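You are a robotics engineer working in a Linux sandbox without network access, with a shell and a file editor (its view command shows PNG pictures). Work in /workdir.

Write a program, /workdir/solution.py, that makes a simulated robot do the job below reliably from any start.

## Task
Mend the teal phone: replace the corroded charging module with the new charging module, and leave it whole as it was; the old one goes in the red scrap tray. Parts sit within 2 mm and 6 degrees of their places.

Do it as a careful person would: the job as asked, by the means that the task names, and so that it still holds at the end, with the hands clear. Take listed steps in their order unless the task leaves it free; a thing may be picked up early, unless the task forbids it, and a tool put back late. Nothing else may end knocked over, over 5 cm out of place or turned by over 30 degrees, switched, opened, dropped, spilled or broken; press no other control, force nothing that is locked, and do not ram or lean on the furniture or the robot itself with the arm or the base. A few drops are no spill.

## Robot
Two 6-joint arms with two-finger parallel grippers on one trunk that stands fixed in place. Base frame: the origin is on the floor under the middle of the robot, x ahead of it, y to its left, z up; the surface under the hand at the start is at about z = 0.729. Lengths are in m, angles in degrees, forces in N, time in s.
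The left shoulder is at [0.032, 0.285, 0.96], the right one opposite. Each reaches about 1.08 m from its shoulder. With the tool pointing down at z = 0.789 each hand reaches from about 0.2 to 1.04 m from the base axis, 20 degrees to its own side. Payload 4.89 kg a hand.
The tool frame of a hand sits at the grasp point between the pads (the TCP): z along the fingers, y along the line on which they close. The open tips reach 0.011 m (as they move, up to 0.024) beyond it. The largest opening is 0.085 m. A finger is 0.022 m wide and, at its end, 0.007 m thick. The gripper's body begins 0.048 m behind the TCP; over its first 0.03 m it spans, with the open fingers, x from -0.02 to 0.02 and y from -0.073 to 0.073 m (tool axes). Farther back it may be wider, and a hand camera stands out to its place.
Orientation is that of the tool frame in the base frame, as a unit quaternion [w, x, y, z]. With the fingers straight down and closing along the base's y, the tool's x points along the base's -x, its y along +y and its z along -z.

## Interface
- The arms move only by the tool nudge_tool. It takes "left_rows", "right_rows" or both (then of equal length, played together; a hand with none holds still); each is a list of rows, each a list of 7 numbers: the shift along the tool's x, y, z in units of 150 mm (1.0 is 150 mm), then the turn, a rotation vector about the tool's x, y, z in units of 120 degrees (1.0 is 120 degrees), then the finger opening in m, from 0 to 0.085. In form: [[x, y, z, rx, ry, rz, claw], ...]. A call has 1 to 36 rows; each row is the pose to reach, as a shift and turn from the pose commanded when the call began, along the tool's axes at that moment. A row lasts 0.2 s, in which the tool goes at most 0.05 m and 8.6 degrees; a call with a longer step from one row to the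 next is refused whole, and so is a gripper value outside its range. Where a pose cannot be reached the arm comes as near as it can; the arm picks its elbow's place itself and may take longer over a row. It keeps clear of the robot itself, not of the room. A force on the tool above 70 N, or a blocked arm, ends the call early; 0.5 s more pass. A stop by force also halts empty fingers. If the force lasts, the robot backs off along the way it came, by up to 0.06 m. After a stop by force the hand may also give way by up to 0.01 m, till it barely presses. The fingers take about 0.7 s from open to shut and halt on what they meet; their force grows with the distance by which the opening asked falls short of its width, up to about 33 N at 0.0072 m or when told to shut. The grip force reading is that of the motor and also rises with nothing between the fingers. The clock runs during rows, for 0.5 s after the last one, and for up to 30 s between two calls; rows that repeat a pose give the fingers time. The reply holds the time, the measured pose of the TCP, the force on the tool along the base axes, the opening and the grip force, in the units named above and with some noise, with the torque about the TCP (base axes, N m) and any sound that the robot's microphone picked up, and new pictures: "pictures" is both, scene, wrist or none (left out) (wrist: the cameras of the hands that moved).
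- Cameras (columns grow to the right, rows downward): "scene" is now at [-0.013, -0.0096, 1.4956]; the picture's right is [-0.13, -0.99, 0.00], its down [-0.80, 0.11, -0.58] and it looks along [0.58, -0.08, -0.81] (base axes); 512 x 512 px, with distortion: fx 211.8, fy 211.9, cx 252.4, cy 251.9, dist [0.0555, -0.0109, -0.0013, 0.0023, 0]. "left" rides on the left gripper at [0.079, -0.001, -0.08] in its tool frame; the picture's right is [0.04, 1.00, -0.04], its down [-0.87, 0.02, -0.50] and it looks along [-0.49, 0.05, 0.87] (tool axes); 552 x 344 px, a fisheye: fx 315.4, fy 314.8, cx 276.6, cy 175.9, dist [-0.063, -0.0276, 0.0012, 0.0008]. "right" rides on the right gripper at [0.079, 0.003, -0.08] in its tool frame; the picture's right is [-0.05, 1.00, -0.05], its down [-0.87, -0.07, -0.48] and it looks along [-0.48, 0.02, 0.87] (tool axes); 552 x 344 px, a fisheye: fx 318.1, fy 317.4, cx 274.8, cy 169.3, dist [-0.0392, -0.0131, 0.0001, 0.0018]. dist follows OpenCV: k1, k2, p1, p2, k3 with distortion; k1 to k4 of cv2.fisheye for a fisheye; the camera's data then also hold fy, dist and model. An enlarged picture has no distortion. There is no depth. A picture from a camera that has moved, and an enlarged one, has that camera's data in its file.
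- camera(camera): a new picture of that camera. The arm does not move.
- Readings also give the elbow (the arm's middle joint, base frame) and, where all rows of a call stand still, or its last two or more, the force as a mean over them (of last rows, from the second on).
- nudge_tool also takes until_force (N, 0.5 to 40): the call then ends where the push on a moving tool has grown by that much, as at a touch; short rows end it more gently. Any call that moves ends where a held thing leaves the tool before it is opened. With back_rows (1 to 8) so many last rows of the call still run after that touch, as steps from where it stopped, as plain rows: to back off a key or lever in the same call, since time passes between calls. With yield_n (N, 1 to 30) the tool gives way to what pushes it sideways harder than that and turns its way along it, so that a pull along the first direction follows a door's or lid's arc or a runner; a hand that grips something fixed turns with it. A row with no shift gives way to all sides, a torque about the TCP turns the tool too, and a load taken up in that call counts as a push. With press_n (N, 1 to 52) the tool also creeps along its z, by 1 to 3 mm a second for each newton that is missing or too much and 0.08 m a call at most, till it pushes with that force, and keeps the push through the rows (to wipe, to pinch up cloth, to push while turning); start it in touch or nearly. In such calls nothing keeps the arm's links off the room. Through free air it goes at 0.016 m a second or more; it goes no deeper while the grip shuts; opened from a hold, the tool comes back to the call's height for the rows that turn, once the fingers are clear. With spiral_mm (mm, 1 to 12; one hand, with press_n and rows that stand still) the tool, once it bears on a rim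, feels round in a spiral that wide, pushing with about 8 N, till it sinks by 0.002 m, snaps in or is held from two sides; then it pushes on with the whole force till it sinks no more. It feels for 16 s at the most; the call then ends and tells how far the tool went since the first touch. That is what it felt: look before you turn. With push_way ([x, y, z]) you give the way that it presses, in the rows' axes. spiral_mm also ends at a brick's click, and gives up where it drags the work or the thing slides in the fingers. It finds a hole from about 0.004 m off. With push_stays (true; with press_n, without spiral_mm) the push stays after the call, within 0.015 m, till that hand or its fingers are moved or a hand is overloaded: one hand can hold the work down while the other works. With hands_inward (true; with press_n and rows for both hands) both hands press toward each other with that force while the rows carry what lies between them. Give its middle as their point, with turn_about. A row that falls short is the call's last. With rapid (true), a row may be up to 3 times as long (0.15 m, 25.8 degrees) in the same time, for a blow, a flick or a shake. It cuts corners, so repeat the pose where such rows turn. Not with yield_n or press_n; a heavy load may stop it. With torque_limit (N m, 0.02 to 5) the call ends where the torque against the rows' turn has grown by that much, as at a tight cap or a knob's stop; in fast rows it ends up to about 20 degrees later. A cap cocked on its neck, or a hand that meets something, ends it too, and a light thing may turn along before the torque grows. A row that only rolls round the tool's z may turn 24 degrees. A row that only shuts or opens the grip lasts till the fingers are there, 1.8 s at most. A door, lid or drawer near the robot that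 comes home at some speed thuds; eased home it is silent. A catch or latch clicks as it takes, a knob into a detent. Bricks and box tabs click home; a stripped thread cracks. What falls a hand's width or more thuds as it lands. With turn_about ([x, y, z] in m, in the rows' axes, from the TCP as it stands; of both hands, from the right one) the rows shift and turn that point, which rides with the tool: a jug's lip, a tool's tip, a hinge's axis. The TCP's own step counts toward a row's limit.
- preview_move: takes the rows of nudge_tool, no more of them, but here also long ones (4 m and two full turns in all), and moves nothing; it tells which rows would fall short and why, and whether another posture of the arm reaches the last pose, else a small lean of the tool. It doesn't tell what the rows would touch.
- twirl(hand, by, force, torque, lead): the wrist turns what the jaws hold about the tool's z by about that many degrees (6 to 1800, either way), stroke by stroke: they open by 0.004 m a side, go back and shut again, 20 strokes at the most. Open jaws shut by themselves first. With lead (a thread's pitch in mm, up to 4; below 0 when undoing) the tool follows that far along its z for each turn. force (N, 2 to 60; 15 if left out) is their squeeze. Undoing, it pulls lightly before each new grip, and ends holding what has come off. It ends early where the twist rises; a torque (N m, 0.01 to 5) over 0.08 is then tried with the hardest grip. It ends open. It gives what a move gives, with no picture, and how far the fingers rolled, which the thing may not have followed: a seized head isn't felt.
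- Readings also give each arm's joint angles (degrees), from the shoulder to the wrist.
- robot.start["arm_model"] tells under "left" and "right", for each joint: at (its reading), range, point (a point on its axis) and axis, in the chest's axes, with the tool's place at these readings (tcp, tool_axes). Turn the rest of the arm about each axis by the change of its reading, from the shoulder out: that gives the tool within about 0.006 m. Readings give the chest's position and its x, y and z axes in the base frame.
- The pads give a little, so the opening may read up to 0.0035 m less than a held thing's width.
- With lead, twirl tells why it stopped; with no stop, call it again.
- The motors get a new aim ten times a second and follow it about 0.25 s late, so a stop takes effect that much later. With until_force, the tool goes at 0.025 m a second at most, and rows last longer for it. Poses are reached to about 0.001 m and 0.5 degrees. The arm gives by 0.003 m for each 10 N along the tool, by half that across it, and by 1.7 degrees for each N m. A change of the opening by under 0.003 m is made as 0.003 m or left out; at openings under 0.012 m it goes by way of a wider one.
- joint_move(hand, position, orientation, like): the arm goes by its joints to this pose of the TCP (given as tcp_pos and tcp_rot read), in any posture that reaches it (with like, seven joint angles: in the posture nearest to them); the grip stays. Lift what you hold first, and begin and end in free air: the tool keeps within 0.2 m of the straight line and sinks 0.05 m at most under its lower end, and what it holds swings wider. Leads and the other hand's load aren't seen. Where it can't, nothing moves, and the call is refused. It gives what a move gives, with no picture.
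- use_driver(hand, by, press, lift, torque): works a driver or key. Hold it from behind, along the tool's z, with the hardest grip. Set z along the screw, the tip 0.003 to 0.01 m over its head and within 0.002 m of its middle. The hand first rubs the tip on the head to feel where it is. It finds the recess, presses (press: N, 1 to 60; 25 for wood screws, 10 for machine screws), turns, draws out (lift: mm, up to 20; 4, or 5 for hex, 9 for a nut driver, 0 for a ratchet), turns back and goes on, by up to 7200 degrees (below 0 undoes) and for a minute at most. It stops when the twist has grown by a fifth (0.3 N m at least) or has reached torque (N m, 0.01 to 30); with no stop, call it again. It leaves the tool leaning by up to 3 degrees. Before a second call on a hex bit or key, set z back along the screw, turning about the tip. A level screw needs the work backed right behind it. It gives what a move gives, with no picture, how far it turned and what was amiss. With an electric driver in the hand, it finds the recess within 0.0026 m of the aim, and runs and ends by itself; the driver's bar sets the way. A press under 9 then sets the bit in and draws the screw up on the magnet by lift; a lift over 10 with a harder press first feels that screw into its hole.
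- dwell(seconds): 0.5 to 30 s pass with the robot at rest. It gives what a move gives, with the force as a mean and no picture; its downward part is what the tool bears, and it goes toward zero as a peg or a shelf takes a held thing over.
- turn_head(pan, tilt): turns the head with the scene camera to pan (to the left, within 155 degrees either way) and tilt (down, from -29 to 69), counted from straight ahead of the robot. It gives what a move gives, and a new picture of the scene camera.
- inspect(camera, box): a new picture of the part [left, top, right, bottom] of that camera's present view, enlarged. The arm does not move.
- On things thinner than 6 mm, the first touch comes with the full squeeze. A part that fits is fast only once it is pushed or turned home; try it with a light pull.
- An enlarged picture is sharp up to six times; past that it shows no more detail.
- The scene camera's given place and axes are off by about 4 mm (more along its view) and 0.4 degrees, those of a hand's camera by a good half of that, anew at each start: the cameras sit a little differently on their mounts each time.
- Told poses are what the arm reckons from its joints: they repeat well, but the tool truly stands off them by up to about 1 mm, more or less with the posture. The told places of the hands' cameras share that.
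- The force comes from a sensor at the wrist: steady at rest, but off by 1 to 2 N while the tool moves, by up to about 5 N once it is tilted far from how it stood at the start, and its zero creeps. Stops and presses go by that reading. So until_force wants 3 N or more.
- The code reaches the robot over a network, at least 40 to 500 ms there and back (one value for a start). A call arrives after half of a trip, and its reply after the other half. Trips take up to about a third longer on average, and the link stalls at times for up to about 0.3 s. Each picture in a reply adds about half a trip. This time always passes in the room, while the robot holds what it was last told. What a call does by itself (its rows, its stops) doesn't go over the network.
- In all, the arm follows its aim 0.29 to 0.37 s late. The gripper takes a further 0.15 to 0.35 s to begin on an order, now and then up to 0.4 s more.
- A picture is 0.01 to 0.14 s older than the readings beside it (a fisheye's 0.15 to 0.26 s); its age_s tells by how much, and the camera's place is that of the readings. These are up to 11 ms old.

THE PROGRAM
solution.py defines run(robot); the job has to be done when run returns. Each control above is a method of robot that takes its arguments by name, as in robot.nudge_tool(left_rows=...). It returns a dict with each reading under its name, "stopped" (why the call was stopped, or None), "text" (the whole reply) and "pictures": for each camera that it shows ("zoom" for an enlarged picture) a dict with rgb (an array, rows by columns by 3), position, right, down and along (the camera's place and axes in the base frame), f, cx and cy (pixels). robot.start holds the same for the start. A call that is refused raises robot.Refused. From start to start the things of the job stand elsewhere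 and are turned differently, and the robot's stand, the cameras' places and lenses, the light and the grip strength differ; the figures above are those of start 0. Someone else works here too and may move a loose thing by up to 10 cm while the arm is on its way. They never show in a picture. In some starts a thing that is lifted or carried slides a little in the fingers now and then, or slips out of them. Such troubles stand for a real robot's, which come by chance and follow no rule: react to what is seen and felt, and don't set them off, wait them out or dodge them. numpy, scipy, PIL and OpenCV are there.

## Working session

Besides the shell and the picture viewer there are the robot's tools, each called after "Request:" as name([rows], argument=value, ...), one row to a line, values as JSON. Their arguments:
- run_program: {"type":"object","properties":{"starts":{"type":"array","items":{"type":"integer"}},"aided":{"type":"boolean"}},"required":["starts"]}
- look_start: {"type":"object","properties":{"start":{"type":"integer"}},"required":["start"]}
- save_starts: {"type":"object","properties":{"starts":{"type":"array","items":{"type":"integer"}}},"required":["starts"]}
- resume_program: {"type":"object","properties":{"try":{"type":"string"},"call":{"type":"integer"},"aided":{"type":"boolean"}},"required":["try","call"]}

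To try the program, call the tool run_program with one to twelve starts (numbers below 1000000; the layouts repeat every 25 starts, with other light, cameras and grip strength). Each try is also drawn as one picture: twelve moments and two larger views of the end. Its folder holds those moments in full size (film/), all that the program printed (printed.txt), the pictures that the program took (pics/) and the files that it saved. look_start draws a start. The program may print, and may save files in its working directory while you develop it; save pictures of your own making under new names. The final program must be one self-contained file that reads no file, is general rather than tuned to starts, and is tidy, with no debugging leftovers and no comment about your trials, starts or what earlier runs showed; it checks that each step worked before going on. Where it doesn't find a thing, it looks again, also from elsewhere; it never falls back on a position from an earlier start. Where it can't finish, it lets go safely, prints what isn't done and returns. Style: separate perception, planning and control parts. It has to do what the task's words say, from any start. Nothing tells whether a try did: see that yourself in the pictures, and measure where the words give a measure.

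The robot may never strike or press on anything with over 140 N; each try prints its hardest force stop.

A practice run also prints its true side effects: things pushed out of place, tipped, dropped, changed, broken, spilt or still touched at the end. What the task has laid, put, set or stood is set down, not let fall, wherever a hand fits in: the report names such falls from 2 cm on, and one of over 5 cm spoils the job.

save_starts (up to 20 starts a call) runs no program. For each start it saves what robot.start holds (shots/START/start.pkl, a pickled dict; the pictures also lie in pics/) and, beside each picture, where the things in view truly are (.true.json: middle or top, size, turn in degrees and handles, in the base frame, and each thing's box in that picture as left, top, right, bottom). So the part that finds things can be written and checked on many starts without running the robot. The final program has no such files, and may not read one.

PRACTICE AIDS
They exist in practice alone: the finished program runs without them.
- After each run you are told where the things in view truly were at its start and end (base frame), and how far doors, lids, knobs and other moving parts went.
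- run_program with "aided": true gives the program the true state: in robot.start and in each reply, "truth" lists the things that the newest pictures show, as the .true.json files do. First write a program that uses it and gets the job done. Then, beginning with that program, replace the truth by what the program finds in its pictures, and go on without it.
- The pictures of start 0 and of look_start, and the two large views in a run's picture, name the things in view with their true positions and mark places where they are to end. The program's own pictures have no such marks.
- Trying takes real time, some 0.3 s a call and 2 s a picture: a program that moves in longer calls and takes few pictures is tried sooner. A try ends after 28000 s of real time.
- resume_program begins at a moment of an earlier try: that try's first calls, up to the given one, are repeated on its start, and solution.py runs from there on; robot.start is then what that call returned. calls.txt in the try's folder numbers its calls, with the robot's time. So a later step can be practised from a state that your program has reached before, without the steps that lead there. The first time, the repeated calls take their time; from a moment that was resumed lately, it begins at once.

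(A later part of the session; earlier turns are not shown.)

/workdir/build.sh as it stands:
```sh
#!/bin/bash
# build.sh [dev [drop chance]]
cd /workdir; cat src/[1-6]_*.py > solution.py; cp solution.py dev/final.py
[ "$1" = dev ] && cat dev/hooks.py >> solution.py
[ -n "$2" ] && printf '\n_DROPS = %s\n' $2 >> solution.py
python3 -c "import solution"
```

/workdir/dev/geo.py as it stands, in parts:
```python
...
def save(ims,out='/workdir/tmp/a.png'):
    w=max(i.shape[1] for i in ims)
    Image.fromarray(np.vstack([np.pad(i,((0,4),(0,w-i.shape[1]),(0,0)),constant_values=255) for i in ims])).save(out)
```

Request:
run_program(starts=[15,16,17,18,19,20,21,22,23,24])

```text
start 15: the program ran to its end; ended at 568 s after 308 calls; force stops 0; side effects: none; picture: runs/055_start15/film.png
truly, at the start (base frame, m): phone body middle [0.785, 0.095, 0.763], turned -92.0 degrees; charging module middle [0.755, -0.059, 0.75], turned -101.0 degrees; teal back cover middle [0.785, 0.095, 0.766], turned -92.0 degrees; scrap top [0.813, -0.172, 0.745], turned 64.0 degrees; phone holder middle [0.785, 0.095, 0.75], turned -92.0 degrees; red scrap tray middle [0.813, -0.172, 0.751], turned 64.0 degrees; port repair parts board middle [0.809, 0.078, 0.741], turned -88.0 degrees
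truly, at the end (base frame, m): phone body middle [0.785, 0.095, 0.763], turned -92.0 degrees; charging module middle [0.741, 0.096, 0.763], turned -92.0 degrees; teal back cover middle [0.785, 0.095, 0.766], turned -92.0 degrees; corroded charging module middle [0.816, -0.171, 0.747], turned -65.0 degrees; scrap top [0.813, -0.172, 0.745], turned 64.0 degrees
The phone is mended and the corroded module lies in the scrap tray.

start 16: the program ran to its end; ended at 647 s after 345 calls; force stops 0; side effects: none; picture: runs/055_start16/film.png
truly, at the start (base frame, m): phone body middle [0.722, 0.098, 0.765], turned -79.0 degrees; charging module middle [0.685, -0.005, 0.751], turned -85.0 degrees; teal back cover middle [0.722, 0.098, 0.769], turned -79.0 degrees; scrap top [0.776, -0.085, 0.745], turned 72.0 degrees; red scrap tray middle [0.776, -0.085, 0.751], turned 72.0 degrees; port repair parts board middle [0.738, 0.127, 0.741], turned -85.0 degrees; phone holder middle [0.722, 0.098, 0.751], turned -79.0 degrees
truly, at the end (base frame, m): phone body middle [0.722, 0.098, 0.765], turned -79.0 degrees; charging module middle [0.674, 0.088, 0.766], turned -79.0 degrees; teal back cover middle [0.722, 0.098, 0.769], turned -79.0 degrees; corroded charging module middle [0.774, -0.089, 0.747], turned 165.0 degrees; scrap top [0.776, -0.085, 0.745], turned 72.0 degrees
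Trying again: the fingers did not close on the new module
Trying again: the new module has tipped in the fingers
The phone is mended and the corroded module lies in the scrap tray.

start 17: the program ran to its end; ended at 560 s after 309 calls; force stops 0; side effects: none; picture: runs/055_start17/film.png
truly, at the start (base frame, m): phone body middle [0.615, 0.079, 0.754], turned -78.0 degrees; charging module middle [0.584, -0.052, 0.742], turned -93.0 degrees; teal back cover middle [0.615, 0.079, 0.757], turned -78.0 degrees; scrap top [0.652, -0.166, 0.737], turned -170.0 degrees; red scrap tray middle [0.652, -0.166, 0.744], turned -170.0 degrees; phone holder middle [0.615, 0.079, 0.742], turned -78.0 degrees; port repair parts board middle [0.642, 0.077, 0.733], turned -88.0 degrees; port repair leaflet middle [0.906, 0.043, 0.858], turned -88.0 degrees
truly, at the end (base frame, m): phone body middle [0.615, 0.079, 0.754], turned -79.0 degrees; charging module middle [0.572, 0.071, 0.755], turned -78.0 degrees; teal back cover middle [0.615, 0.079, 0.757], turned -79.0 degrees; corroded charging module middle [0.647, -0.162, 0.739], turned 90.0 degrees; scrap top [0.652, -0.166, 0.737], turned -170.0 degrees
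The phone is mended and the corroded module lies in the scrap tray.

start 18: the program ran to its end; ended at 629 s after 319 calls; force stops 0; side effects: none; picture: runs/055_start18/film.png
truly, at the start (base frame, m): phone body middle [0.646, -0.037, 0.756], turned -81.0 degrees; charging module middle [0.569, -0.173, 0.742], turned 67.0 degrees; teal back cover middle [0.646, -0.037, 0.76], turned -81.0 degrees; scrap top [0.638, -0.289, 0.736], turned -90.0 degrees; red scrap tray middle [0.638, -0.289, 0.742], turned -90.0 degrees; phone holder middle [0.646, -0.037, 0.743], turned -81.0 degrees; port repair parts board middle [0.648, -0.048, 0.733], turned -95.0 degrees; port repair leaflet middle [0.917, -0.069, 0.858], turned -95.0 degrees
truly, at the end (base frame, m): phone body middle [0.646, -0.036, 0.756], turned -81.0 degrees; charging module middle [0.598, -0.044, 0.757], turned -81.0 degrees; teal back cover middle [0.646, -0.036, 0.76], turned -81.0 degrees; corroded charging module middle [0.633, -0.294, 0.739], turned 180.0 degrees; scrap top [0.638, -0.288, 0.736], turned -90.0 degrees
Trying again: stopped in row 9 (right hand): the held thing left the tool; the commanded pose is now the measured one
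The phone is mended and the corroded module lies in the scrap tray.

start 19: the program ran to its end; ended at 679 s after 315 calls; force stops 0; side effects: none; picture: runs/055_start19/film.png
truly, at the start (base frame, m): phone body middle [0.697, 0.084, 0.765], turned -92.0 degrees; charging module middle [0.63, -0.058, 0.753], turned 63.0 degrees; teal back cover middle [0.697, 0.084, 0.769], turned -92.0 degrees; scrap top [0.704, -0.183, 0.747], turned 87.0 degrees; red scrap tray middle [0.704, -0.183, 0.753], turned 87.0 degrees; phone holder middle [0.697, 0.084, 0.753], turned -92.0 degrees; port repair parts board middle [0.702, 0.065, 0.743], turned -92.0 degrees
truly, at the end (base frame, m): phone body middle [0.698, 0.084, 0.765], turned -92.0 degrees; charging module middle [0.653, 0.085, 0.766], turned -92.0 degrees; teal back cover middle [0.698, 0.084, 0.769], turned -92.0 degrees; corroded charging module middle [0.7, -0.186, 0.749], turned -180.0 degrees; scrap top [0.704, -0.183, 0.747], turned 87.0 degrees
The phone is mended and the corroded module lies in the scrap tray.

start 20: the program ran to its end; ended at 595 s after 301 calls; force stops 0; side effects: none; picture: runs/055_start20/film.png
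truly, at the start (base frame, m): phone body middle [0.72, -0.034, 0.754], turned -91.0 degrees; charging module middle [0.669, -0.139, 0.74], turned -91.0 degrees; teal back cover middle [0.72, -0.034, 0.758], turned -91.0 degrees; scrap top [0.744, -0.26, 0.734], turned 23.0 degrees; red scrap tray middle [0.744, -0.26, 0.741], turned 23.0 degrees; phone holder middle [0.72, -0.034, 0.74], turned -91.0 degrees; port repair parts board middle [0.74, -0.017, 0.73], turned -96.0 degrees
truly, at the end (base frame, m): phone body middle [0.721, -0.034, 0.754], turned -91.0 degrees; charging module middle [0.671, -0.034, 0.755], turned -91.0 degrees; teal back cover middle [0.721, -0.034, 0.758], turned -91.0 degrees; corroded charging module middle [0.739, -0.259, 0.737], turned 115.0 degrees; scrap top [0.744, -0.26, 0.734], turned 23.0 degrees
The phone is mended and the corroded module lies in the scrap tray.

start 21: the program ran to its end; ended at 641 s after 333 calls; force stops 0; side effects: none; picture: runs/055_start21/film.png
truly, at the start (base frame, m): phone body middle [0.642, 0.032, 0.756], turned -88.0 degrees; charging module middle [0.599, -0.082, 0.742], turned -89.0 degrees; teal back cover middle [0.642, 0.032, 0.759], turned -88.0 degrees; scrap top [0.679, -0.167, 0.736], turned -71.0 degrees; port repair leaflet middle [0.918, 0.074, 0.857], turned -85.0 degrees; port repair parts board middle [0.649, 0.052, 0.732], turned -85.0 degrees; phone holder middle [0.642, 0.032, 0.742], turned -88.0 degrees; red scrap tray middle [0.679, -0.167, 0.742], turned -71.0 degrees
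truly, at the end (base frame, m): phone body middle [0.642, 0.032, 0.756], turned -88.0 degrees; charging module middle [0.594, 0.031, 0.756], turned -88.0 degrees; teal back cover middle [0.642, 0.032, 0.759], turned -88.0 degrees; corroded charging module middle [0.675, -0.174, 0.738], turned -165.0 degrees; scrap top [0.679, -0.167, 0.736], turned -71.0 degrees
Trying again: the fingers did not close on the battery
The phone is mended and the corroded module lies in the scrap tray.

start 22: the program ran to its end; ended at 574 s after 299 calls; force stops 0; side effects: none; picture: runs/055_start22/film.png
truly, at the start (base frame, m): phone body middle [0.648, 0.077, 0.768], turned -82.0 degrees; charging module middle [0.602, -0.03, 0.756], turned 86.0 degrees; teal back cover middle [0.648, 0.077, 0.772], turned -82.0 degrees; scrap top [0.712, -0.14, 0.75], turned -55.0 degrees; port repair parts board middle [0.658, 0.107, 0.746], turned -84.0 degrees; phone holder middle [0.648, 0.077, 0.755], turned -82.0 degrees; port repair leaflet middle [0.929, 0.133, 0.87], turned -82.0 degrees; red scrap tray middle [0.712, -0.14, 0.756], turned -55.0 degrees
truly, at the end (base frame, m): phone body middle [0.648, 0.077, 0.768], turned -83.0 degrees; charging module middle [0.603, 0.071, 0.769], turned -83.0 degrees; teal back cover middle [0.648, 0.077, 0.772], turned -83.0 degrees; corroded charging module middle [0.716, -0.143, 0.752], turned -145.0 degrees; scrap top [0.712, -0.14, 0.75], turned -55.0 degrees
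The phone is mended and the corroded module lies in the scrap tray.

start 23: the program ran to its end; ended at 699 s after 344 calls; force stops 0; side effects: none; picture: runs/055_start23/film.png
truly, at the start (base frame, m): phone body middle [0.65, -0.015, 0.765], turned -92.0 degrees; charging module middle [0.6, -0.165, 0.751], turned -116.0 degrees; teal back cover middle [0.65, -0.015, 0.769], turned -92.0 degrees; scrap top [0.664, -0.272, 0.746], turned 20.0 degrees; phone holder middle [0.65, -0.015, 0.752], turned -92.0 degrees; red scrap tray middle [0.664, -0.272, 0.752], turned 20.0 degrees; port repair parts board middle [0.679, -0.036, 0.742], turned -95.0 degrees; port repair leaflet middle [0.951, -0.049, 0.867], turned -96.0 degrees
truly, at the end (base frame, m): phone body middle [0.65, -0.015, 0.765], turned -92.0 degrees; charging module middle [0.602, -0.013, 0.766], turned -92.0 degrees; teal back cover middle [0.65, -0.015, 0.769], turned -92.0 degrees; corroded charging module middle [0.657, -0.271, 0.748], turned 105.0 degrees; scrap top [0.664, -0.272, 0.746], turned 20.0 degrees
Trying again: stopped in row 9 (right hand): the held thing left the tool; the commanded pose is now the measured one
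The phone is mended and the corroded module lies in the scrap tray.

start 24: the program ran to its end; ended at 571 s after 303 calls; force stops 0; side effects: none; picture: runs/055_start24/film.png
truly, at the start (base frame, m): phone body middle [0.7, 0.11, 0.764], turned -101.0 degrees; charging module middle [0.653, -0.006, 0.751], turned -88.0 degrees; teal back cover middle [0.7, 0.11, 0.767], turned -101.0 degrees; scrap top [0.737, -0.112, 0.745], turned 4.0 degrees; red scrap tray middle [0.737, -0.112, 0.75], turned 4.0 degrees; port repair parts board middle [0.703, 0.136, 0.741], turned -84.0 degrees; phone holder middle [0.7, 0.11, 0.751], turned -101.0 degrees
truly, at the end (base frame, m): phone body middle [0.7, 0.11, 0.764], turned -101.0 degrees; charging module middle [0.654, 0.12, 0.765], turned -101.0 degrees; teal back cover middle [0.7, 0.11, 0.767], turned -101.0 degrees; corroded charging module middle [0.732, -0.11, 0.747], turned 90.0 degrees; scrap top [0.737, -0.112, 0.745], turned 4.0 degrees
The phone is mended and the corroded module lies in the scrap tray.
```

```bash
cd /workdir; ls runs/055_start16 runs/055_start16/film; ls runs/055_start16/pics | head -80 | tr '\n' ' '; head -12 runs/055_start16/calls.txt | cut -c1-250; grep -c snap runs/055_*/calls.txt
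```

```text
runs/055_start16:
calls.txt
film
film.png
pics
printed.txt
solution.py

runs/055_start16/film:
00_0s.png
01_19s.png
02_59s.png
03_84s.png
04_109s.png
05_143s.png
06_207s.png
07_264s.png
08_330s.png
09_414s.png
10_573s.png
11_647s.png
000_left.json 000_left.png 000_right.json 000_right.png 000_scene.json 000_scene.png 004_scene.json 004_scene.png 005_zoom.json 005_zoom.png 007_zoom.json 007_zoom.png 009_scene.json 009_scene.png 010_zoom.json 010_zoom.png 013_zoom.json 013_zoom.png 016_zoom.json 016_zoom.png 018_zoom.json 018_zoom.png 021_zoom.json 021_zoom.png 029_zoom.json 029_zoom.png 032_zoom.json 032_zoom.png 035_zoom.json 035_zoom.png 045_zoom.json 045_zoom.png 057_zoom.json 057_zoom.png 060_zoom.json 060_zoom.png 070_zoom.json 070_zoom.png 081_zoom.json 081_zoom.png 084_zoom.json 084_zoom.png 093_zoom.json 093_zoom.png 104_zoom.json 104_zoom.png 107_zoom.json 107_zoom.png 116_zoom.json 116_zoom.png 126_zoom.json 126_zoom.png 129_zoom.json 129_zoom.png 140_zoom.json 140_zoom.png 142_zoom.json 142_zoom.png 143_zoom.json 143_zoom.png 152_zoom.json 152_zoom.png 155_zoom.json 155_zoom.png 157_zoom.json 157_zoom.png 159_zoom.json 159_zoom.png 161_zoom.json 161_zoom.png 164_zoom.json 164_zoom.png 166_zoom.json 166_zoom.png 178_zoom.json 178_zoom.png 180_zoom.json 180_zoom.png 183_zoom.json 183_zoom.png 1 3.0 s nudge_tool
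2 6.2 s nudge_tool
3 7.4 s turn_head
4 7.5 s inspect
5 9.4 s nudge_tool
6 9.4 s inspect
7 11.8 s nudge_tool
8 12.9 s turn_head
9 13.0 s inspect
10 19.3 s nudge_tool
11 19.4 s inspect
12 25.7 s nudge_tool
runs/055_start15/calls.txt:0
runs/055_start16/calls.txt:0
runs/055_start17/calls.txt:0
runs/055_start18/calls.txt:0
runs/055_start19/calls.txt:0
runs/055_start20/calls.txt:0
runs/055_start21/calls.txt:0
runs/055_start22/calls.txt:0
runs/055_start23/calls.txt:0
runs/055_start24/calls.txt:0
```

```bash
cd /workdir && python3 - <<'E'
from PIL import Image, ImageDraw
import glob
W,H=320,215
o=Image.new('RGB',(W*5,H*6),'white')
for i,s in enumerate(range(15,25)):
    fs=sorted(glob.glob(f'runs/055_start{s}/pics/*_zoom.png'))
    for j,k in enumerate((-6,-3,-1)):
        im=Image.open(fs[k]).convert('RGB'); im.thumbnail((W-4,H-4),Image.LANCZOS); ImageDraw.Draw(im).text((3,3),f'{s} {fs[k][-12:-9]}',fill='yellow'); o.paste(im,(W*(i%5),H*(3*(i//5)+j)))
o.save('/tmp/o.png')
E
```

```text
(no output)
```

View /tmp/o.png

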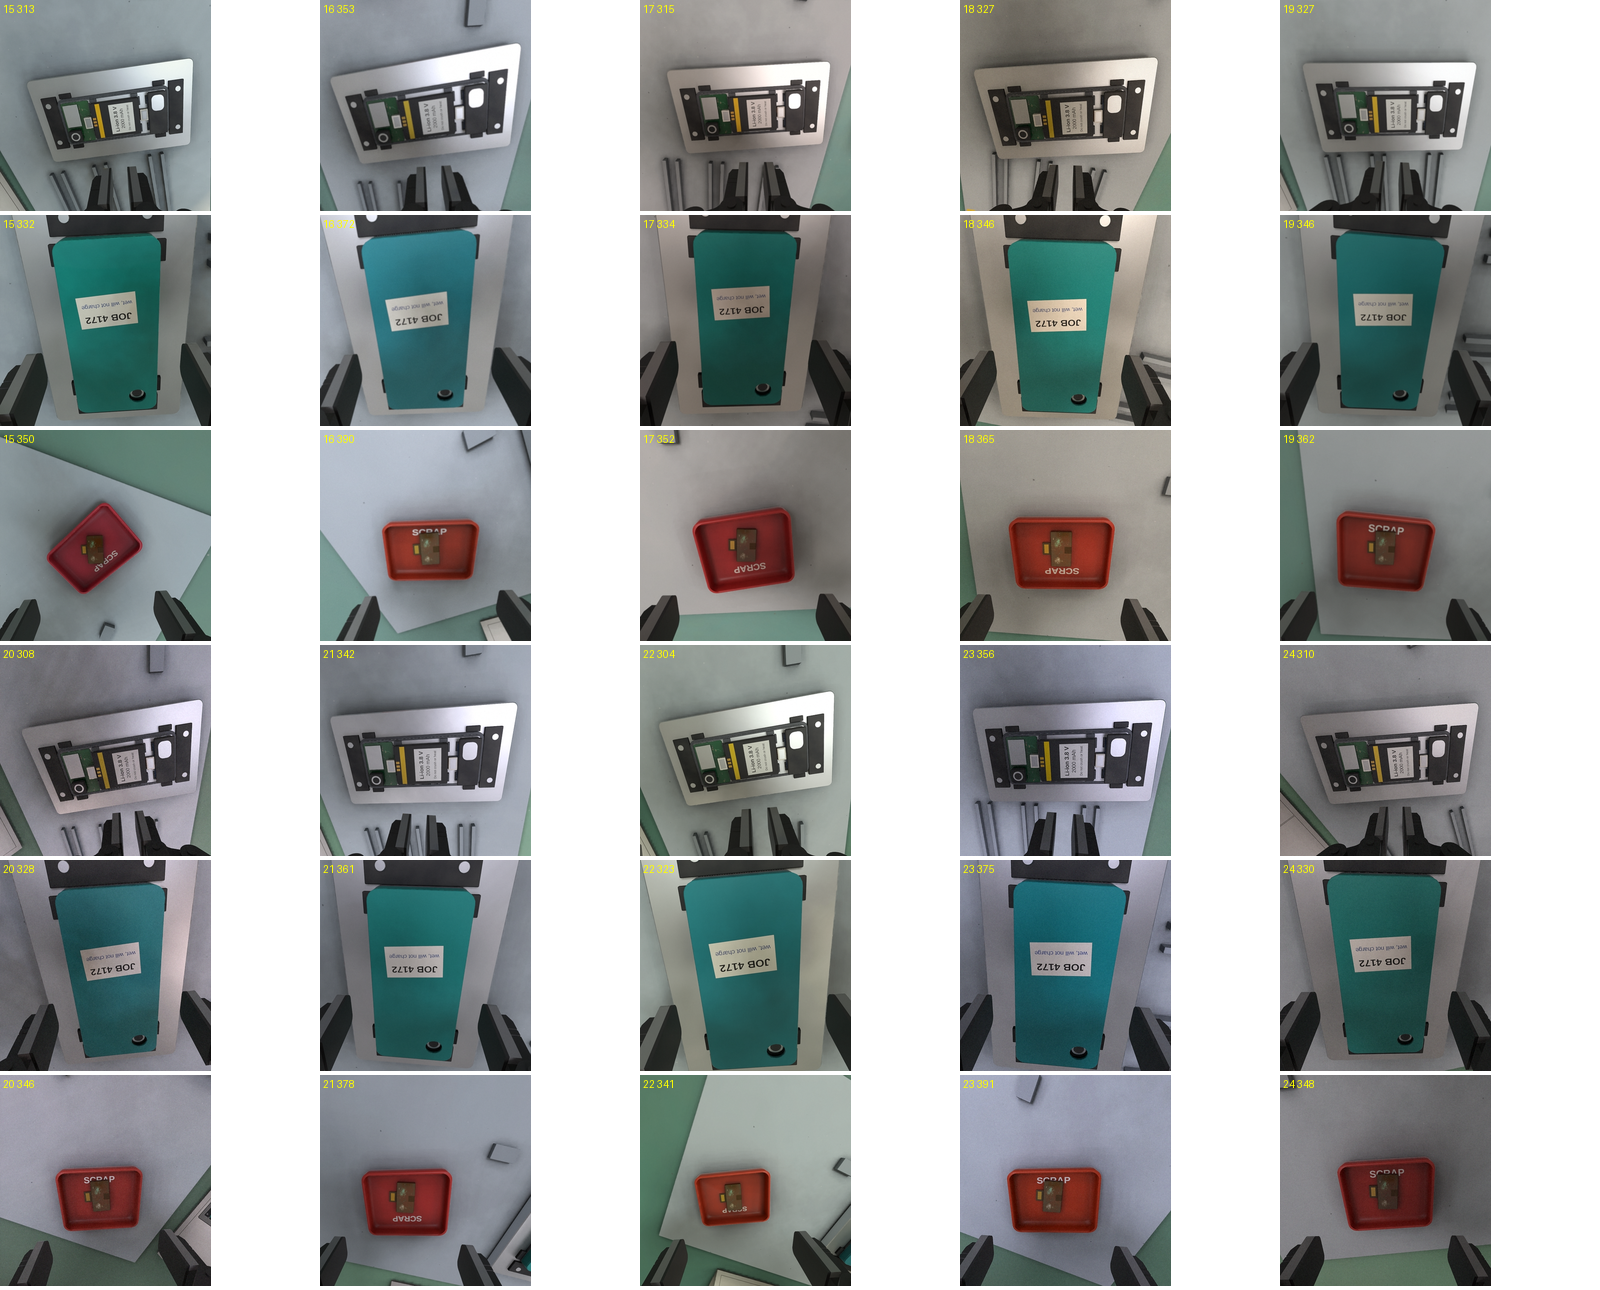

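```bash
cd /workdir && python3 - <<'E'
from PIL import Image, ImageDraw
import glob
for name,ss in (('a',(16,21)),('b',(18,23))):
    W=128; C=13
    o=Image.new('RGB',(W*C,W*10),'white'); r=0
    for s in ss:
        fs=sorted(glob.glob(f'runs/055_start{s}/pics/*_zoom.png'))[8:]
        for i,f in enumerate(fs):
            im=Image.open(f).convert('RGB'); im.thumbnail((W-2,W-2),Image.LANCZOS); ImageDraw.Draw(im).text((3,3),f'{s} {f[-12:-9]}',fill='yellow'); o.paste(im,(W*(i%C),W*(r+i//C)))
        r+=5
    o.save(f'/tmp/{name}.png')
E
```

```text
(no output)
```

View /tmp/a.png

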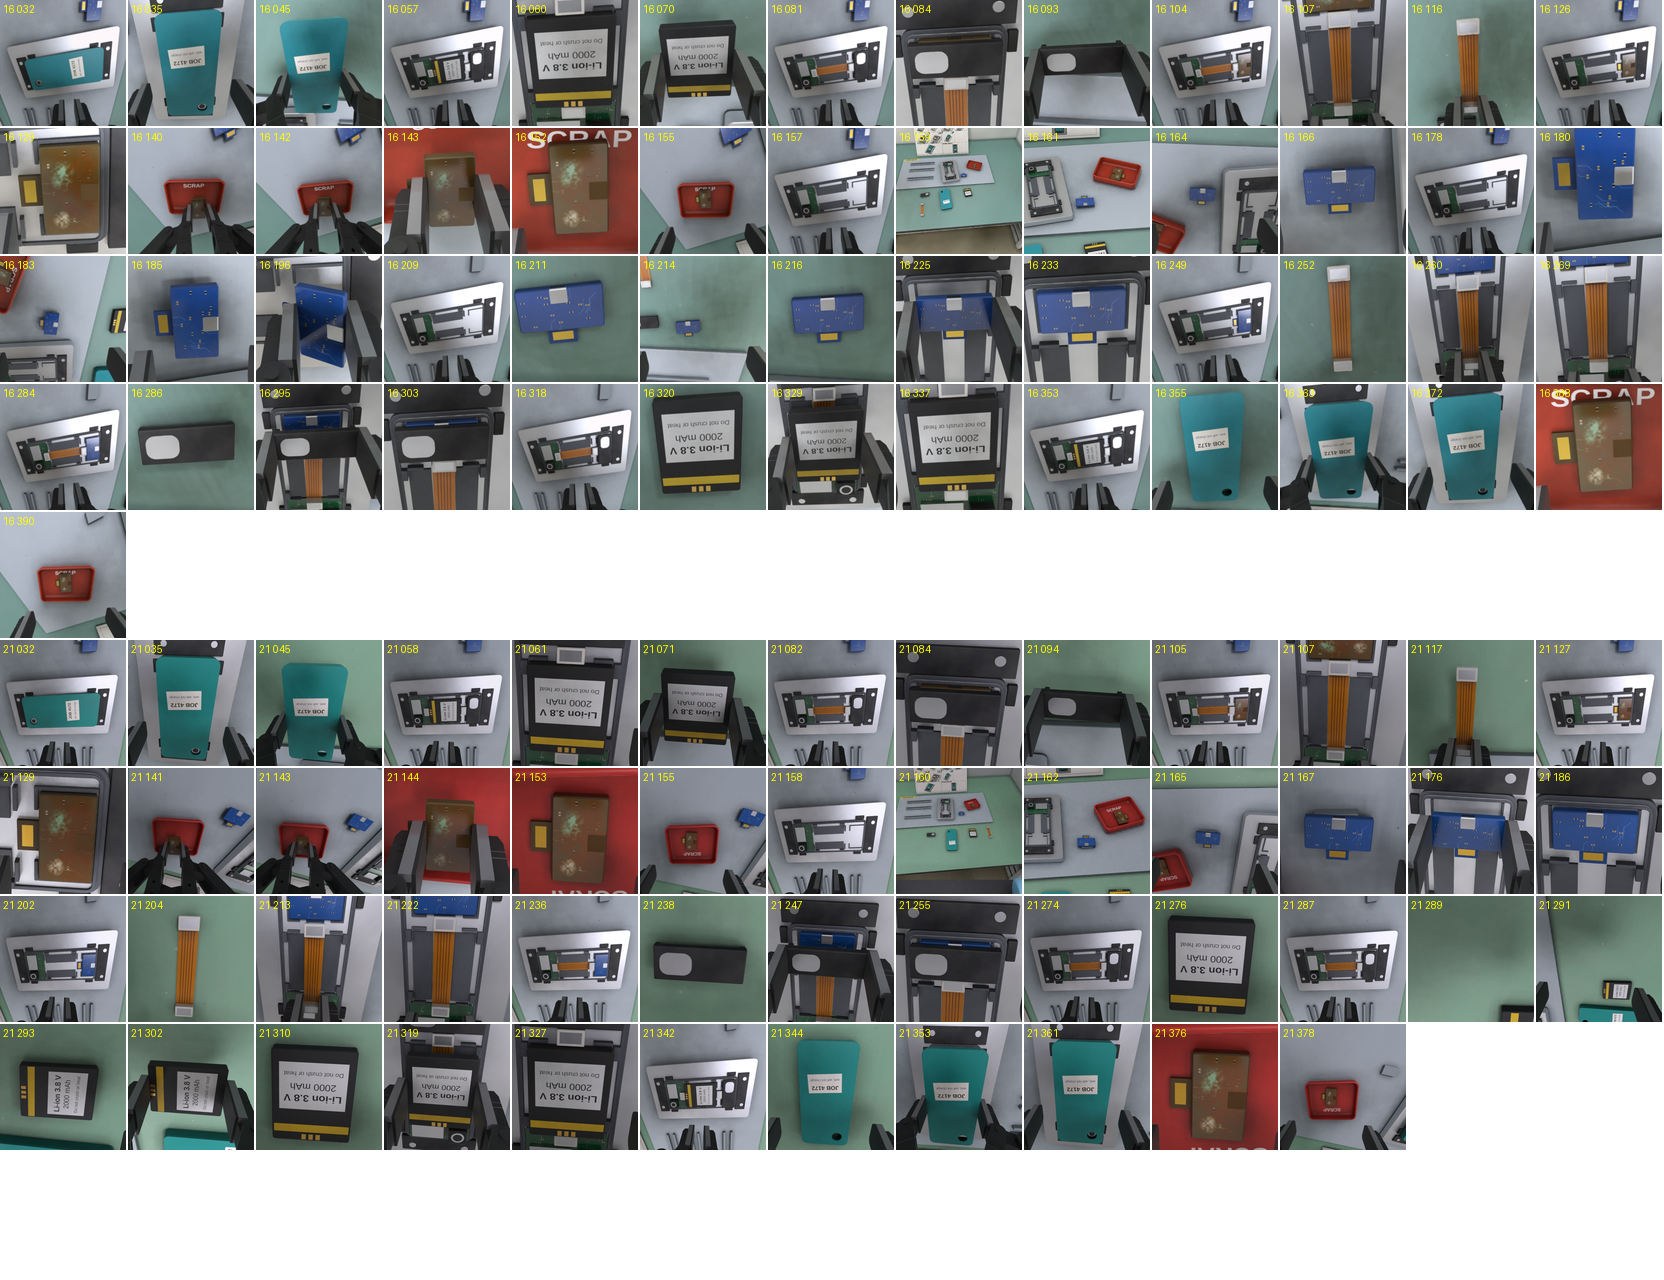

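View /tmp/b.png

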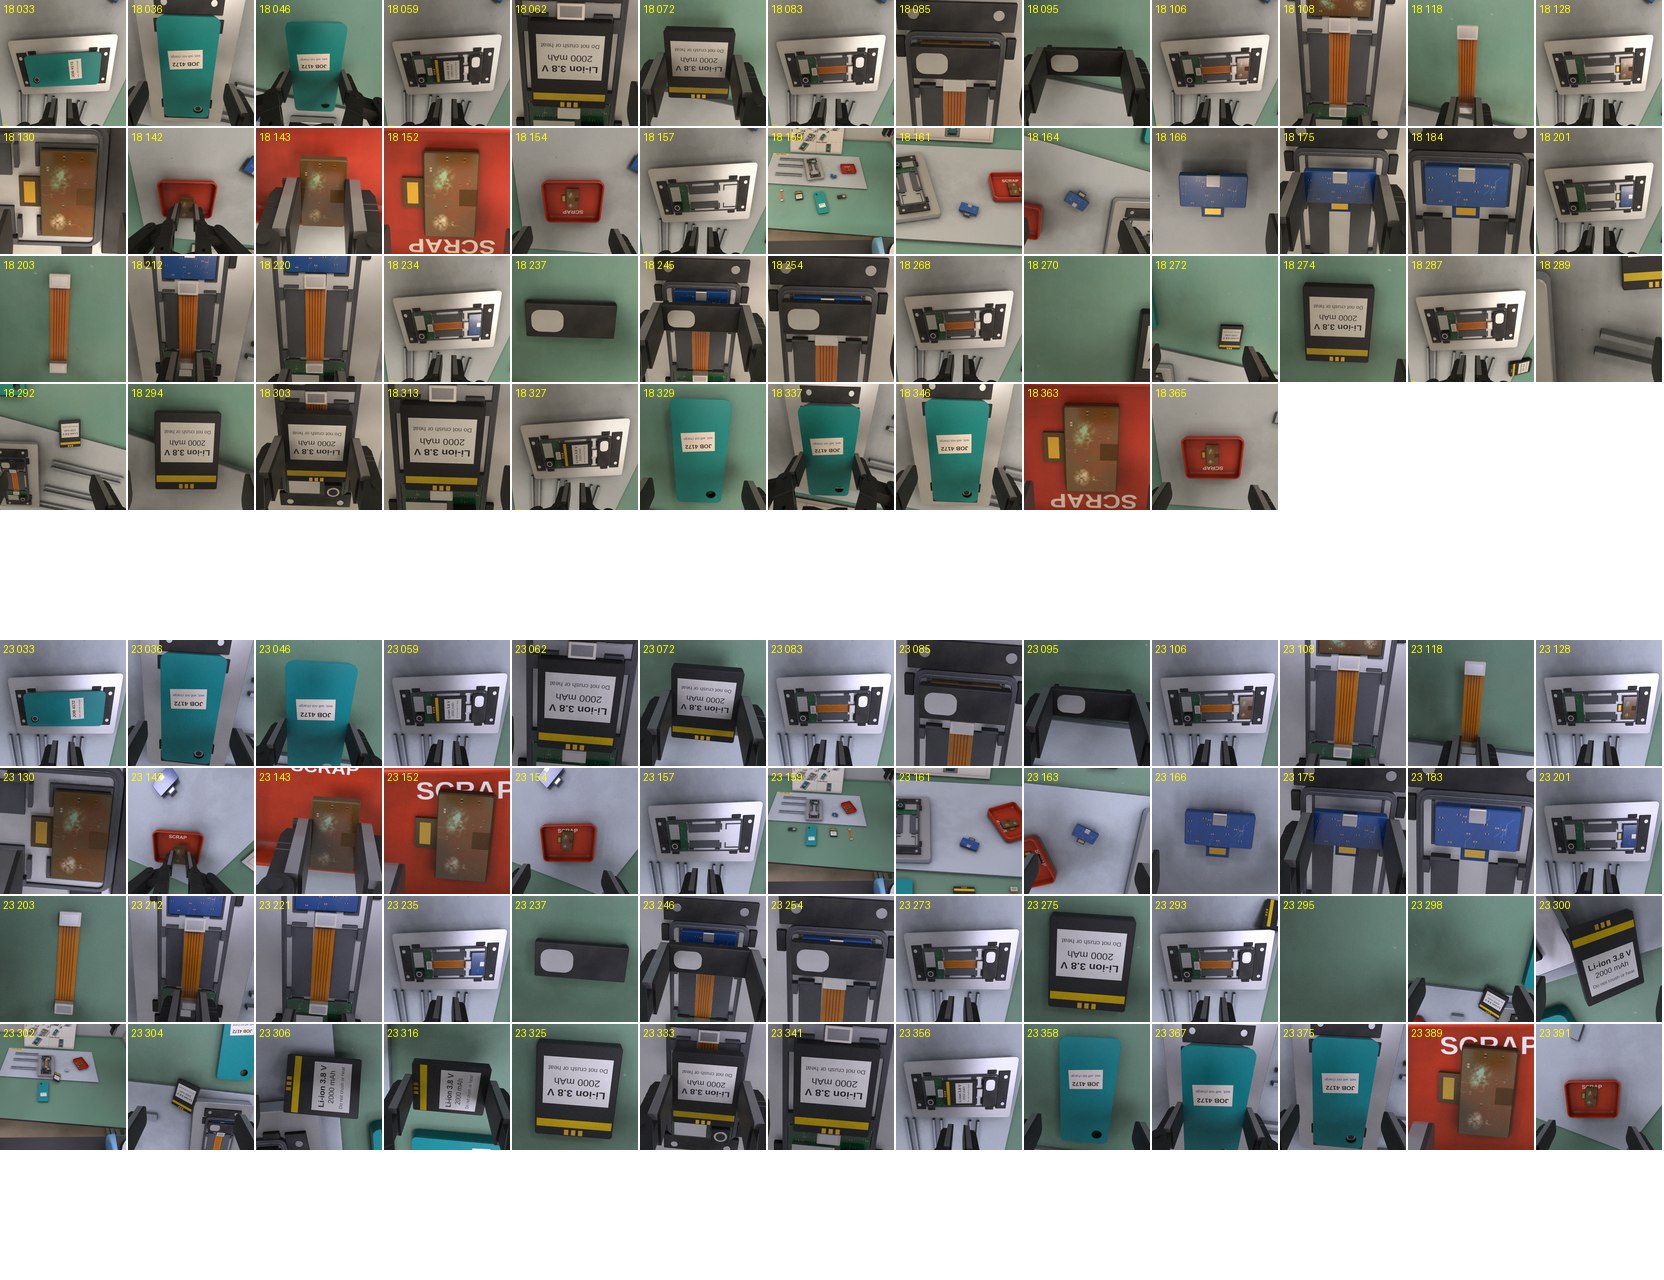

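```bash
cd /workdir && cp -r src old/src_055 && ./build.sh dev
```

```text
(no output)
```

Request:
run_program(starts=[16,41,66,40,42,43,44,45,46,47,48,49])

```text
start 16: the program ran to its end; ended at 639 s after 342 calls; force stops 0; side effects: none; picture: runs/056_start16/film.png
truly, at the start (base frame, m): phone body middle [0.722, 0.098, 0.765], turned -79.0 degrees; charging module middle [0.685, -0.005, 0.751], turned -85.0 degrees; teal back cover middle [0.722, 0.098, 0.769], turned -79.0 degrees; scrap top [0.776, -0.085, 0.745], turned 72.0 degrees; red scrap tray middle [0.776, -0.085, 0.751], turned 72.0 degrees; port repair parts board middle [0.738, 0.127, 0.741], turned -85.0 degrees; phone holder middle [0.722, 0.098, 0.751], turned -79.0 degrees
truly, at the end (base frame, m): phone body middle [0.722, 0.098, 0.765], turned -78.0 degrees; charging module middle [0.674, 0.088, 0.766], turned -79.0 degrees; teal back cover middle [0.722, 0.098, 0.769], turned -79.0 degrees; corroded charging module middle [0.774, -0.087, 0.747], turned 165.0 degrees; scrap top [0.776, -0.085, 0.745], turned 72.0 degrees
Trying again: the fingers did not close on the new module
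Trying again: the new module has shifted in the fingers
The phone is mended and the corroded module lies in the scrap tray.

start 41: the program ran to its end; ended at 686 s after 371 calls; force stops 0; side effects: none; picture: runs/056_start41/film.png
truly, at the start (base frame, m): phone body middle [0.722, 0.098, 0.765], turned -79.0 degrees; charging module middle [0.685, -0.005, 0.751], turned -85.0 degrees; teal back cover middle [0.722, 0.098, 0.769], turned -79.0 degrees; scrap top [0.776, -0.085, 0.745], turned 72.0 degrees; red scrap tray middle [0.776, -0.085, 0.751], turned 72.0 degrees; phone holder middle [0.722, 0.098, 0.751], turned -79.0 degrees; port repair parts board middle [0.738, 0.127, 0.741], turned -85.0 degrees
truly, at the end (base frame, m): phone body middle [0.722, 0.098, 0.765], turned -79.0 degrees; charging module middle [0.674, 0.088, 0.766], turned -79.0 degrees; teal back cover middle [0.722, 0.098, 0.769], turned -79.0 degrees; corroded charging module middle [0.774, -0.089, 0.747], turned 165.0 degrees; scrap top [0.776, -0.085, 0.745], turned 72.0 degrees
Trying again: the fingers did not close on the new module
Trying again: the new module has shifted in the fingers
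Trying again: the fingers did not close on the battery
The phone is mended and the corroded module lies in the scrap tray.

start 66: the program ran to its end; ended at 748 s after 373 calls; force stops 0; side effects: none; picture: runs/056_start66/film.png
truly, at the start (base frame, m): phone body middle [0.722, 0.098, 0.765], turned -79.0 degrees; charging module middle [0.685, -0.005, 0.751], turned -85.0 degrees; teal back cover middle [0.722, 0.098, 0.769], turned -79.0 degrees; scrap top [0.776, -0.085, 0.745], turned 72.0 degrees; red scrap tray middle [0.776, -0.085, 0.751], turned 72.0 degrees; phone holder middle [0.722, 0.098, 0.751], turned -79.0 degrees; port repair parts board middle [0.738, 0.127, 0.741], turned -85.0 degrees
truly, at the end (base frame, m): phone body middle [0.722, 0.098, 0.765], turned -79.0 degrees; charging module middle [0.674, 0.088, 0.766], turned -78.0 degrees; teal back cover middle [0.722, 0.098, 0.769], turned -78.0 degrees; corroded charging module middle [0.773, -0.091, 0.747], turned 165.0 degrees; scrap top [0.776, -0.085, 0.745], turned 72.0 degrees
Trying again: the fingers did not close on the new module
Trying again: the new module has shifted in the fingers
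Trying again: stopped in row 4 (left hand): the held thing left the tool; the commanded pose is now the measured one
Trying again: the fingers did not close on the link strip
The phone is mended and the corroded module lies in the scrap tray.

start 40: the program ran to its end; ended at 648 s after 319 calls; force stops 0; side effects: none; picture: runs/056_start40/film.png
truly, at the start (base frame, m): phone body middle [0.785, 0.095, 0.763], turned -92.0 degrees; charging module middle [0.755, -0.059, 0.75], turned -101.0 degrees; teal back cover middle [0.785, 0.095, 0.766], turned -92.0 degrees; scrap top [0.813, -0.172, 0.745], turned 64.0 degrees; red scrap tray middle [0.813, -0.172, 0.751], turned 64.0 degrees; phone holder middle [0.785, 0.095, 0.75], turned -92.0 degrees; port repair parts board middle [0.809, 0.078, 0.741], turned -88.0 degrees
truly, at the end (base frame, m): phone body middle [0.786, 0.095, 0.763], turned -92.0 degrees; charging module middle [0.741, 0.096, 0.763], turned -92.0 degrees; teal back cover middle [0.786, 0.095, 0.766], turned -92.0 degrees; corroded charging module middle [0.816, -0.173, 0.747], turned -66.0 degrees; scrap top [0.813, -0.172, 0.745], turned 64.0 degrees
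Trying again: stopped in row 11 (left hand): the held thing left the tool; the commanded pose is now the measured one
The phone is mended and the corroded module lies in the scrap tray.

start 42: the program ran to its end; ended at 692 s after 333 calls; force stops 0; side effects: none; picture: runs/056_start42/film.png
truly, at the start (base frame, m): phone body middle [0.615, 0.079, 0.754], turned -78.0 degrees; charging module middle [0.584, -0.052, 0.742], turned -93.0 degrees; teal back cover middle [0.615, 0.079, 0.757], turned -78.0 degrees; scrap top [0.652, -0.166, 0.737], turned -170.0 degrees; red scrap tray middle [0.652, -0.166, 0.744], turned -170.0 degrees; port repair leaflet middle [0.906, 0.043, 0.858], turned -88.0 degrees; phone holder middle [0.615, 0.079, 0.742], turned -78.0 degrees; port repair parts board middle [0.642, 0.077, 0.733], turned -88.0 degrees
truly, at the end (base frame, m): phone body middle [0.615, 0.079, 0.754], turned -79.0 degrees; charging module middle [0.573, 0.071, 0.755], turned -79.0 degrees; teal back cover middle [0.615, 0.079, 0.757], turned -79.0 degrees; corroded charging module middle [0.647, -0.162, 0.739], turned 90.0 degrees; scrap top [0.652, -0.166, 0.737], turned -170.0 degrees
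Trying again: the fingers do not get down beside the corroded module
Trying again: the fingers did not close on the corroded module
The phone is mended and the corroded module lies in the scrap tray.

start 43: the program ran to its end; ended at 535 s after 295 calls; force stops 0; side effects: none; picture: runs/056_start43/film.png
truly, at the start (base frame, m): phone body middle [0.646, -0.037, 0.756], turned -81.0 degrees; charging module middle [0.569, -0.173, 0.742], turned 67.0 degrees; teal back cover middle [0.646, -0.037, 0.76], turned -81.0 degrees; scrap top [0.638, -0.289, 0.736], turned -90.0 degrees; phone holder middle [0.646, -0.037, 0.743], turned -81.0 degrees; port repair parts board middle [0.648, -0.048, 0.733], turned -95.0 degrees; red scrap tray middle [0.638, -0.289, 0.742], turned -90.0 degrees; port repair leaflet middle [0.917, -0.069, 0.858], turned -95.0 degrees
truly, at the end (base frame, m): phone body middle [0.646, -0.037, 0.756], turned -81.0 degrees; charging module middle [0.598, -0.044, 0.757], turned -81.0 degrees; teal back cover middle [0.646, -0.037, 0.76], turned -81.0 degrees; corroded charging module middle [0.634, -0.293, 0.739], turned 180.0 degrees; scrap top [0.638, -0.289, 0.736], turned -90.0 degrees
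The phone is mended and the corroded module lies in the scrap tray.

start 44: the program ran to its end; ended at 622 s after 316 calls; force stops 0; side effects: none; picture: runs/056_start44/film.png
truly, at the start (base frame, m): phone body middle [0.697, 0.084, 0.765], turned -92.0 degrees; charging module middle [0.63, -0.058, 0.753], turned 63.0 degrees; teal back cover middle [0.697, 0.084, 0.769], turned -92.0 degrees; scrap top [0.704, -0.183, 0.747], turned 87.0 degrees; phone holder middle [0.697, 0.084, 0.753], turned -92.0 degrees; red scrap tray middle [0.704, -0.183, 0.753], turned 87.0 degrees; port repair parts board middle [0.702, 0.065, 0.743], turned -92.0 degrees; port repair leaflet middle [0.972, 0.045, 0.869], turned -89.0 degrees
truly, at the end (base frame, m): phone body middle [0.697, 0.084, 0.765], turned -92.0 degrees; charging module middle [0.653, 0.085, 0.766], turned -92.0 degrees; teal back cover middle [0.697, 0.084, 0.769], turned -92.0 degrees; corroded charging module middle [0.7, -0.186, 0.749], turned -180.0 degrees; scrap top [0.704, -0.183, 0.747], turned 87.0 degrees
The phone is mended and the corroded module lies in the scrap tray.

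start 45: the program ran to its end; ended at 591 s after 305 calls; force stops 0; side effects: none; picture: runs/056_start45/film.png
truly, at the start (base frame, m): phone body middle [0.72, -0.034, 0.754], turned -91.0 degrees; charging module middle [0.669, -0.139, 0.74], turned -91.0 degrees; teal back cover middle [0.72, -0.034, 0.758], turned -91.0 degrees; scrap top [0.744, -0.26, 0.734], turned 23.0 degrees; phone holder middle [0.72, -0.034, 0.74], turned -91.0 degrees; red scrap tray middle [0.744, -0.26, 0.741], turned 23.0 degrees; port repair parts board middle [0.74, -0.017, 0.73], turned -96.0 degrees
truly, at the end (base frame, m): phone body middle [0.721, -0.034, 0.754], turned -91.0 degrees; charging module middle [0.671, -0.034, 0.755], turned -90.0 degrees; teal back cover middle [0.721, -0.034, 0.758], turned -91.0 degrees; corroded charging module middle [0.739, -0.259, 0.737], turned 115.0 degrees; scrap top [0.744, -0.26, 0.734], turned 23.0 degrees
The phone is mended and the corroded module lies in the scrap tray.

start 46: the program ran to its end; ended at 535 s after 294 calls; force stops 0; side effects: none; picture: runs/056_start46/film.png
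truly, at the start (base frame, m): phone body middle [0.642, 0.032, 0.756], turned -88.0 degrees; charging module middle [0.599, -0.082, 0.742], turned -89.0 degrees; teal back cover middle [0.642, 0.032, 0.759], turned -88.0 degrees; scrap top [0.679, -0.167, 0.736], turned -71.0 degrees; phone holder middle [0.642, 0.032, 0.742], turned -88.0 degrees; port repair parts board middle [0.649, 0.052, 0.732], turned -85.0 degrees; red scrap tray middle [0.679, -0.167, 0.742], turned -71.0 degrees; port repair leaflet middle [0.918, 0.074, 0.857], turned -85.0 degrees
truly, at the end (base frame, m): phone body middle [0.642, 0.032, 0.756], turned -88.0 degrees; charging module middle [0.594, 0.031, 0.756], turned -88.0 degrees; teal back cover middle [0.642, 0.032, 0.759], turned -88.0 degrees; corroded charging module middle [0.676, -0.173, 0.738], turned -160.0 degrees; scrap top [0.679, -0.167, 0.736], turned -71.0 degrees
The phone is mended and the corroded module lies in the scrap tray.

start 47: the program ran to its end; ended at 622 s after 339 calls; force stops 0; side effects: none; picture: runs/056_start47/film.png
truly, at the start (base frame, m): phone body middle [0.648, 0.077, 0.768], turned -82.0 degrees; charging module middle [0.602, -0.03, 0.756], turned 86.0 degrees; teal back cover middle [0.648, 0.077, 0.772], turned -82.0 degrees; scrap top [0.712, -0.14, 0.75], turned -55.0 degrees; red scrap tray middle [0.712, -0.14, 0.756], turned -55.0 degrees; phone holder middle [0.648, 0.077, 0.755], turned -82.0 degrees; port repair parts board middle [0.658, 0.107, 0.746], turned -84.0 degrees; port repair leaflet middle [0.929, 0.133, 0.87], turned -82.0 degrees
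truly, at the end (base frame, m): phone body middle [0.649, 0.077, 0.768], turned -82.0 degrees; charging module middle [0.603, 0.071, 0.769], turned -82.0 degrees; teal back cover middle [0.649, 0.077, 0.772], turned -82.0 degrees; corroded charging module middle [0.716, -0.142, 0.752], turned -145.0 degrees; scrap top [0.712, -0.14, 0.75], turned -55.0 degrees
Trying again: the new module is not to be seen
Trying again: the link strip does not lie in its seat
The phone is mended and the corroded module lies in the scrap tray.

start 48: the program ran to its end; ended at 671 s after 318 calls; force stops 0; side effects: none; picture: runs/056_start48/film.png
truly, at the start (base frame, m): phone body middle [0.65, -0.015, 0.765], turned -92.0 degrees; charging module middle [0.6, -0.165, 0.751], turned -116.0 degrees; teal back cover middle [0.65, -0.015, 0.769], turned -92.0 degrees; scrap top [0.664, -0.272, 0.746], turned 20.0 degrees; phone holder middle [0.65, -0.015, 0.752], turned -92.0 degrees; port repair parts board middle [0.679, -0.035, 0.742], turned -95.0 degrees; red scrap tray middle [0.664, -0.272, 0.752], turned 20.0 degrees; port repair leaflet middle [0.951, -0.049, 0.867], turned -96.0 degrees
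truly, at the end (base frame, m): phone body middle [0.65, -0.015, 0.765], turned -92.0 degrees; charging module middle [0.602, -0.013, 0.766], turned -92.0 degrees; teal back cover middle [0.65, -0.015, 0.769], turned -92.0 degrees; corroded charging module middle [0.657, -0.27, 0.748], turned 105.0 degrees; scrap top [0.665, -0.273, 0.746], turned 20.0 degrees
Trying again: stopped in row 19 (right hand): the held thing left the tool; the commanded pose is now the measured one
The phone is mended and the corroded module lies in the scrap tray.

start 49: the program ran to its end; ended at 611 s after 296 calls; force stops 0; side effects: none; picture: runs/056_start49/film.png
truly, at the start (base frame, m): phone body middle [0.7, 0.11, 0.764], turned -101.0 degrees; charging module middle [0.653, -0.006, 0.751], turned -88.0 degrees; teal back cover middle [0.7, 0.11, 0.767], turned -101.0 degrees; scrap top [0.737, -0.112, 0.745], turned 4.0 degrees; port repair parts board middle [0.703, 0.136, 0.741], turned -84.0 degrees; phone holder middle [0.7, 0.11, 0.751], turned -101.0 degrees; red scrap tray middle [0.737, -0.112, 0.75], turned 4.0 degrees
truly, at the end (base frame, m): phone body middle [0.7, 0.11, 0.764], turned -101.0 degrees; charging module middle [0.654, 0.119, 0.765], turned -101.0 degrees; teal back cover middle [0.7, 0.11, 0.767], turned -101.0 degrees; corroded charging module middle [0.732, -0.111, 0.747], turned 90.0 degrees; scrap top [0.737, -0.112, 0.745], turned 4.0 degrees
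The phone is mended and the corroded module lies in the scrap tray.
```

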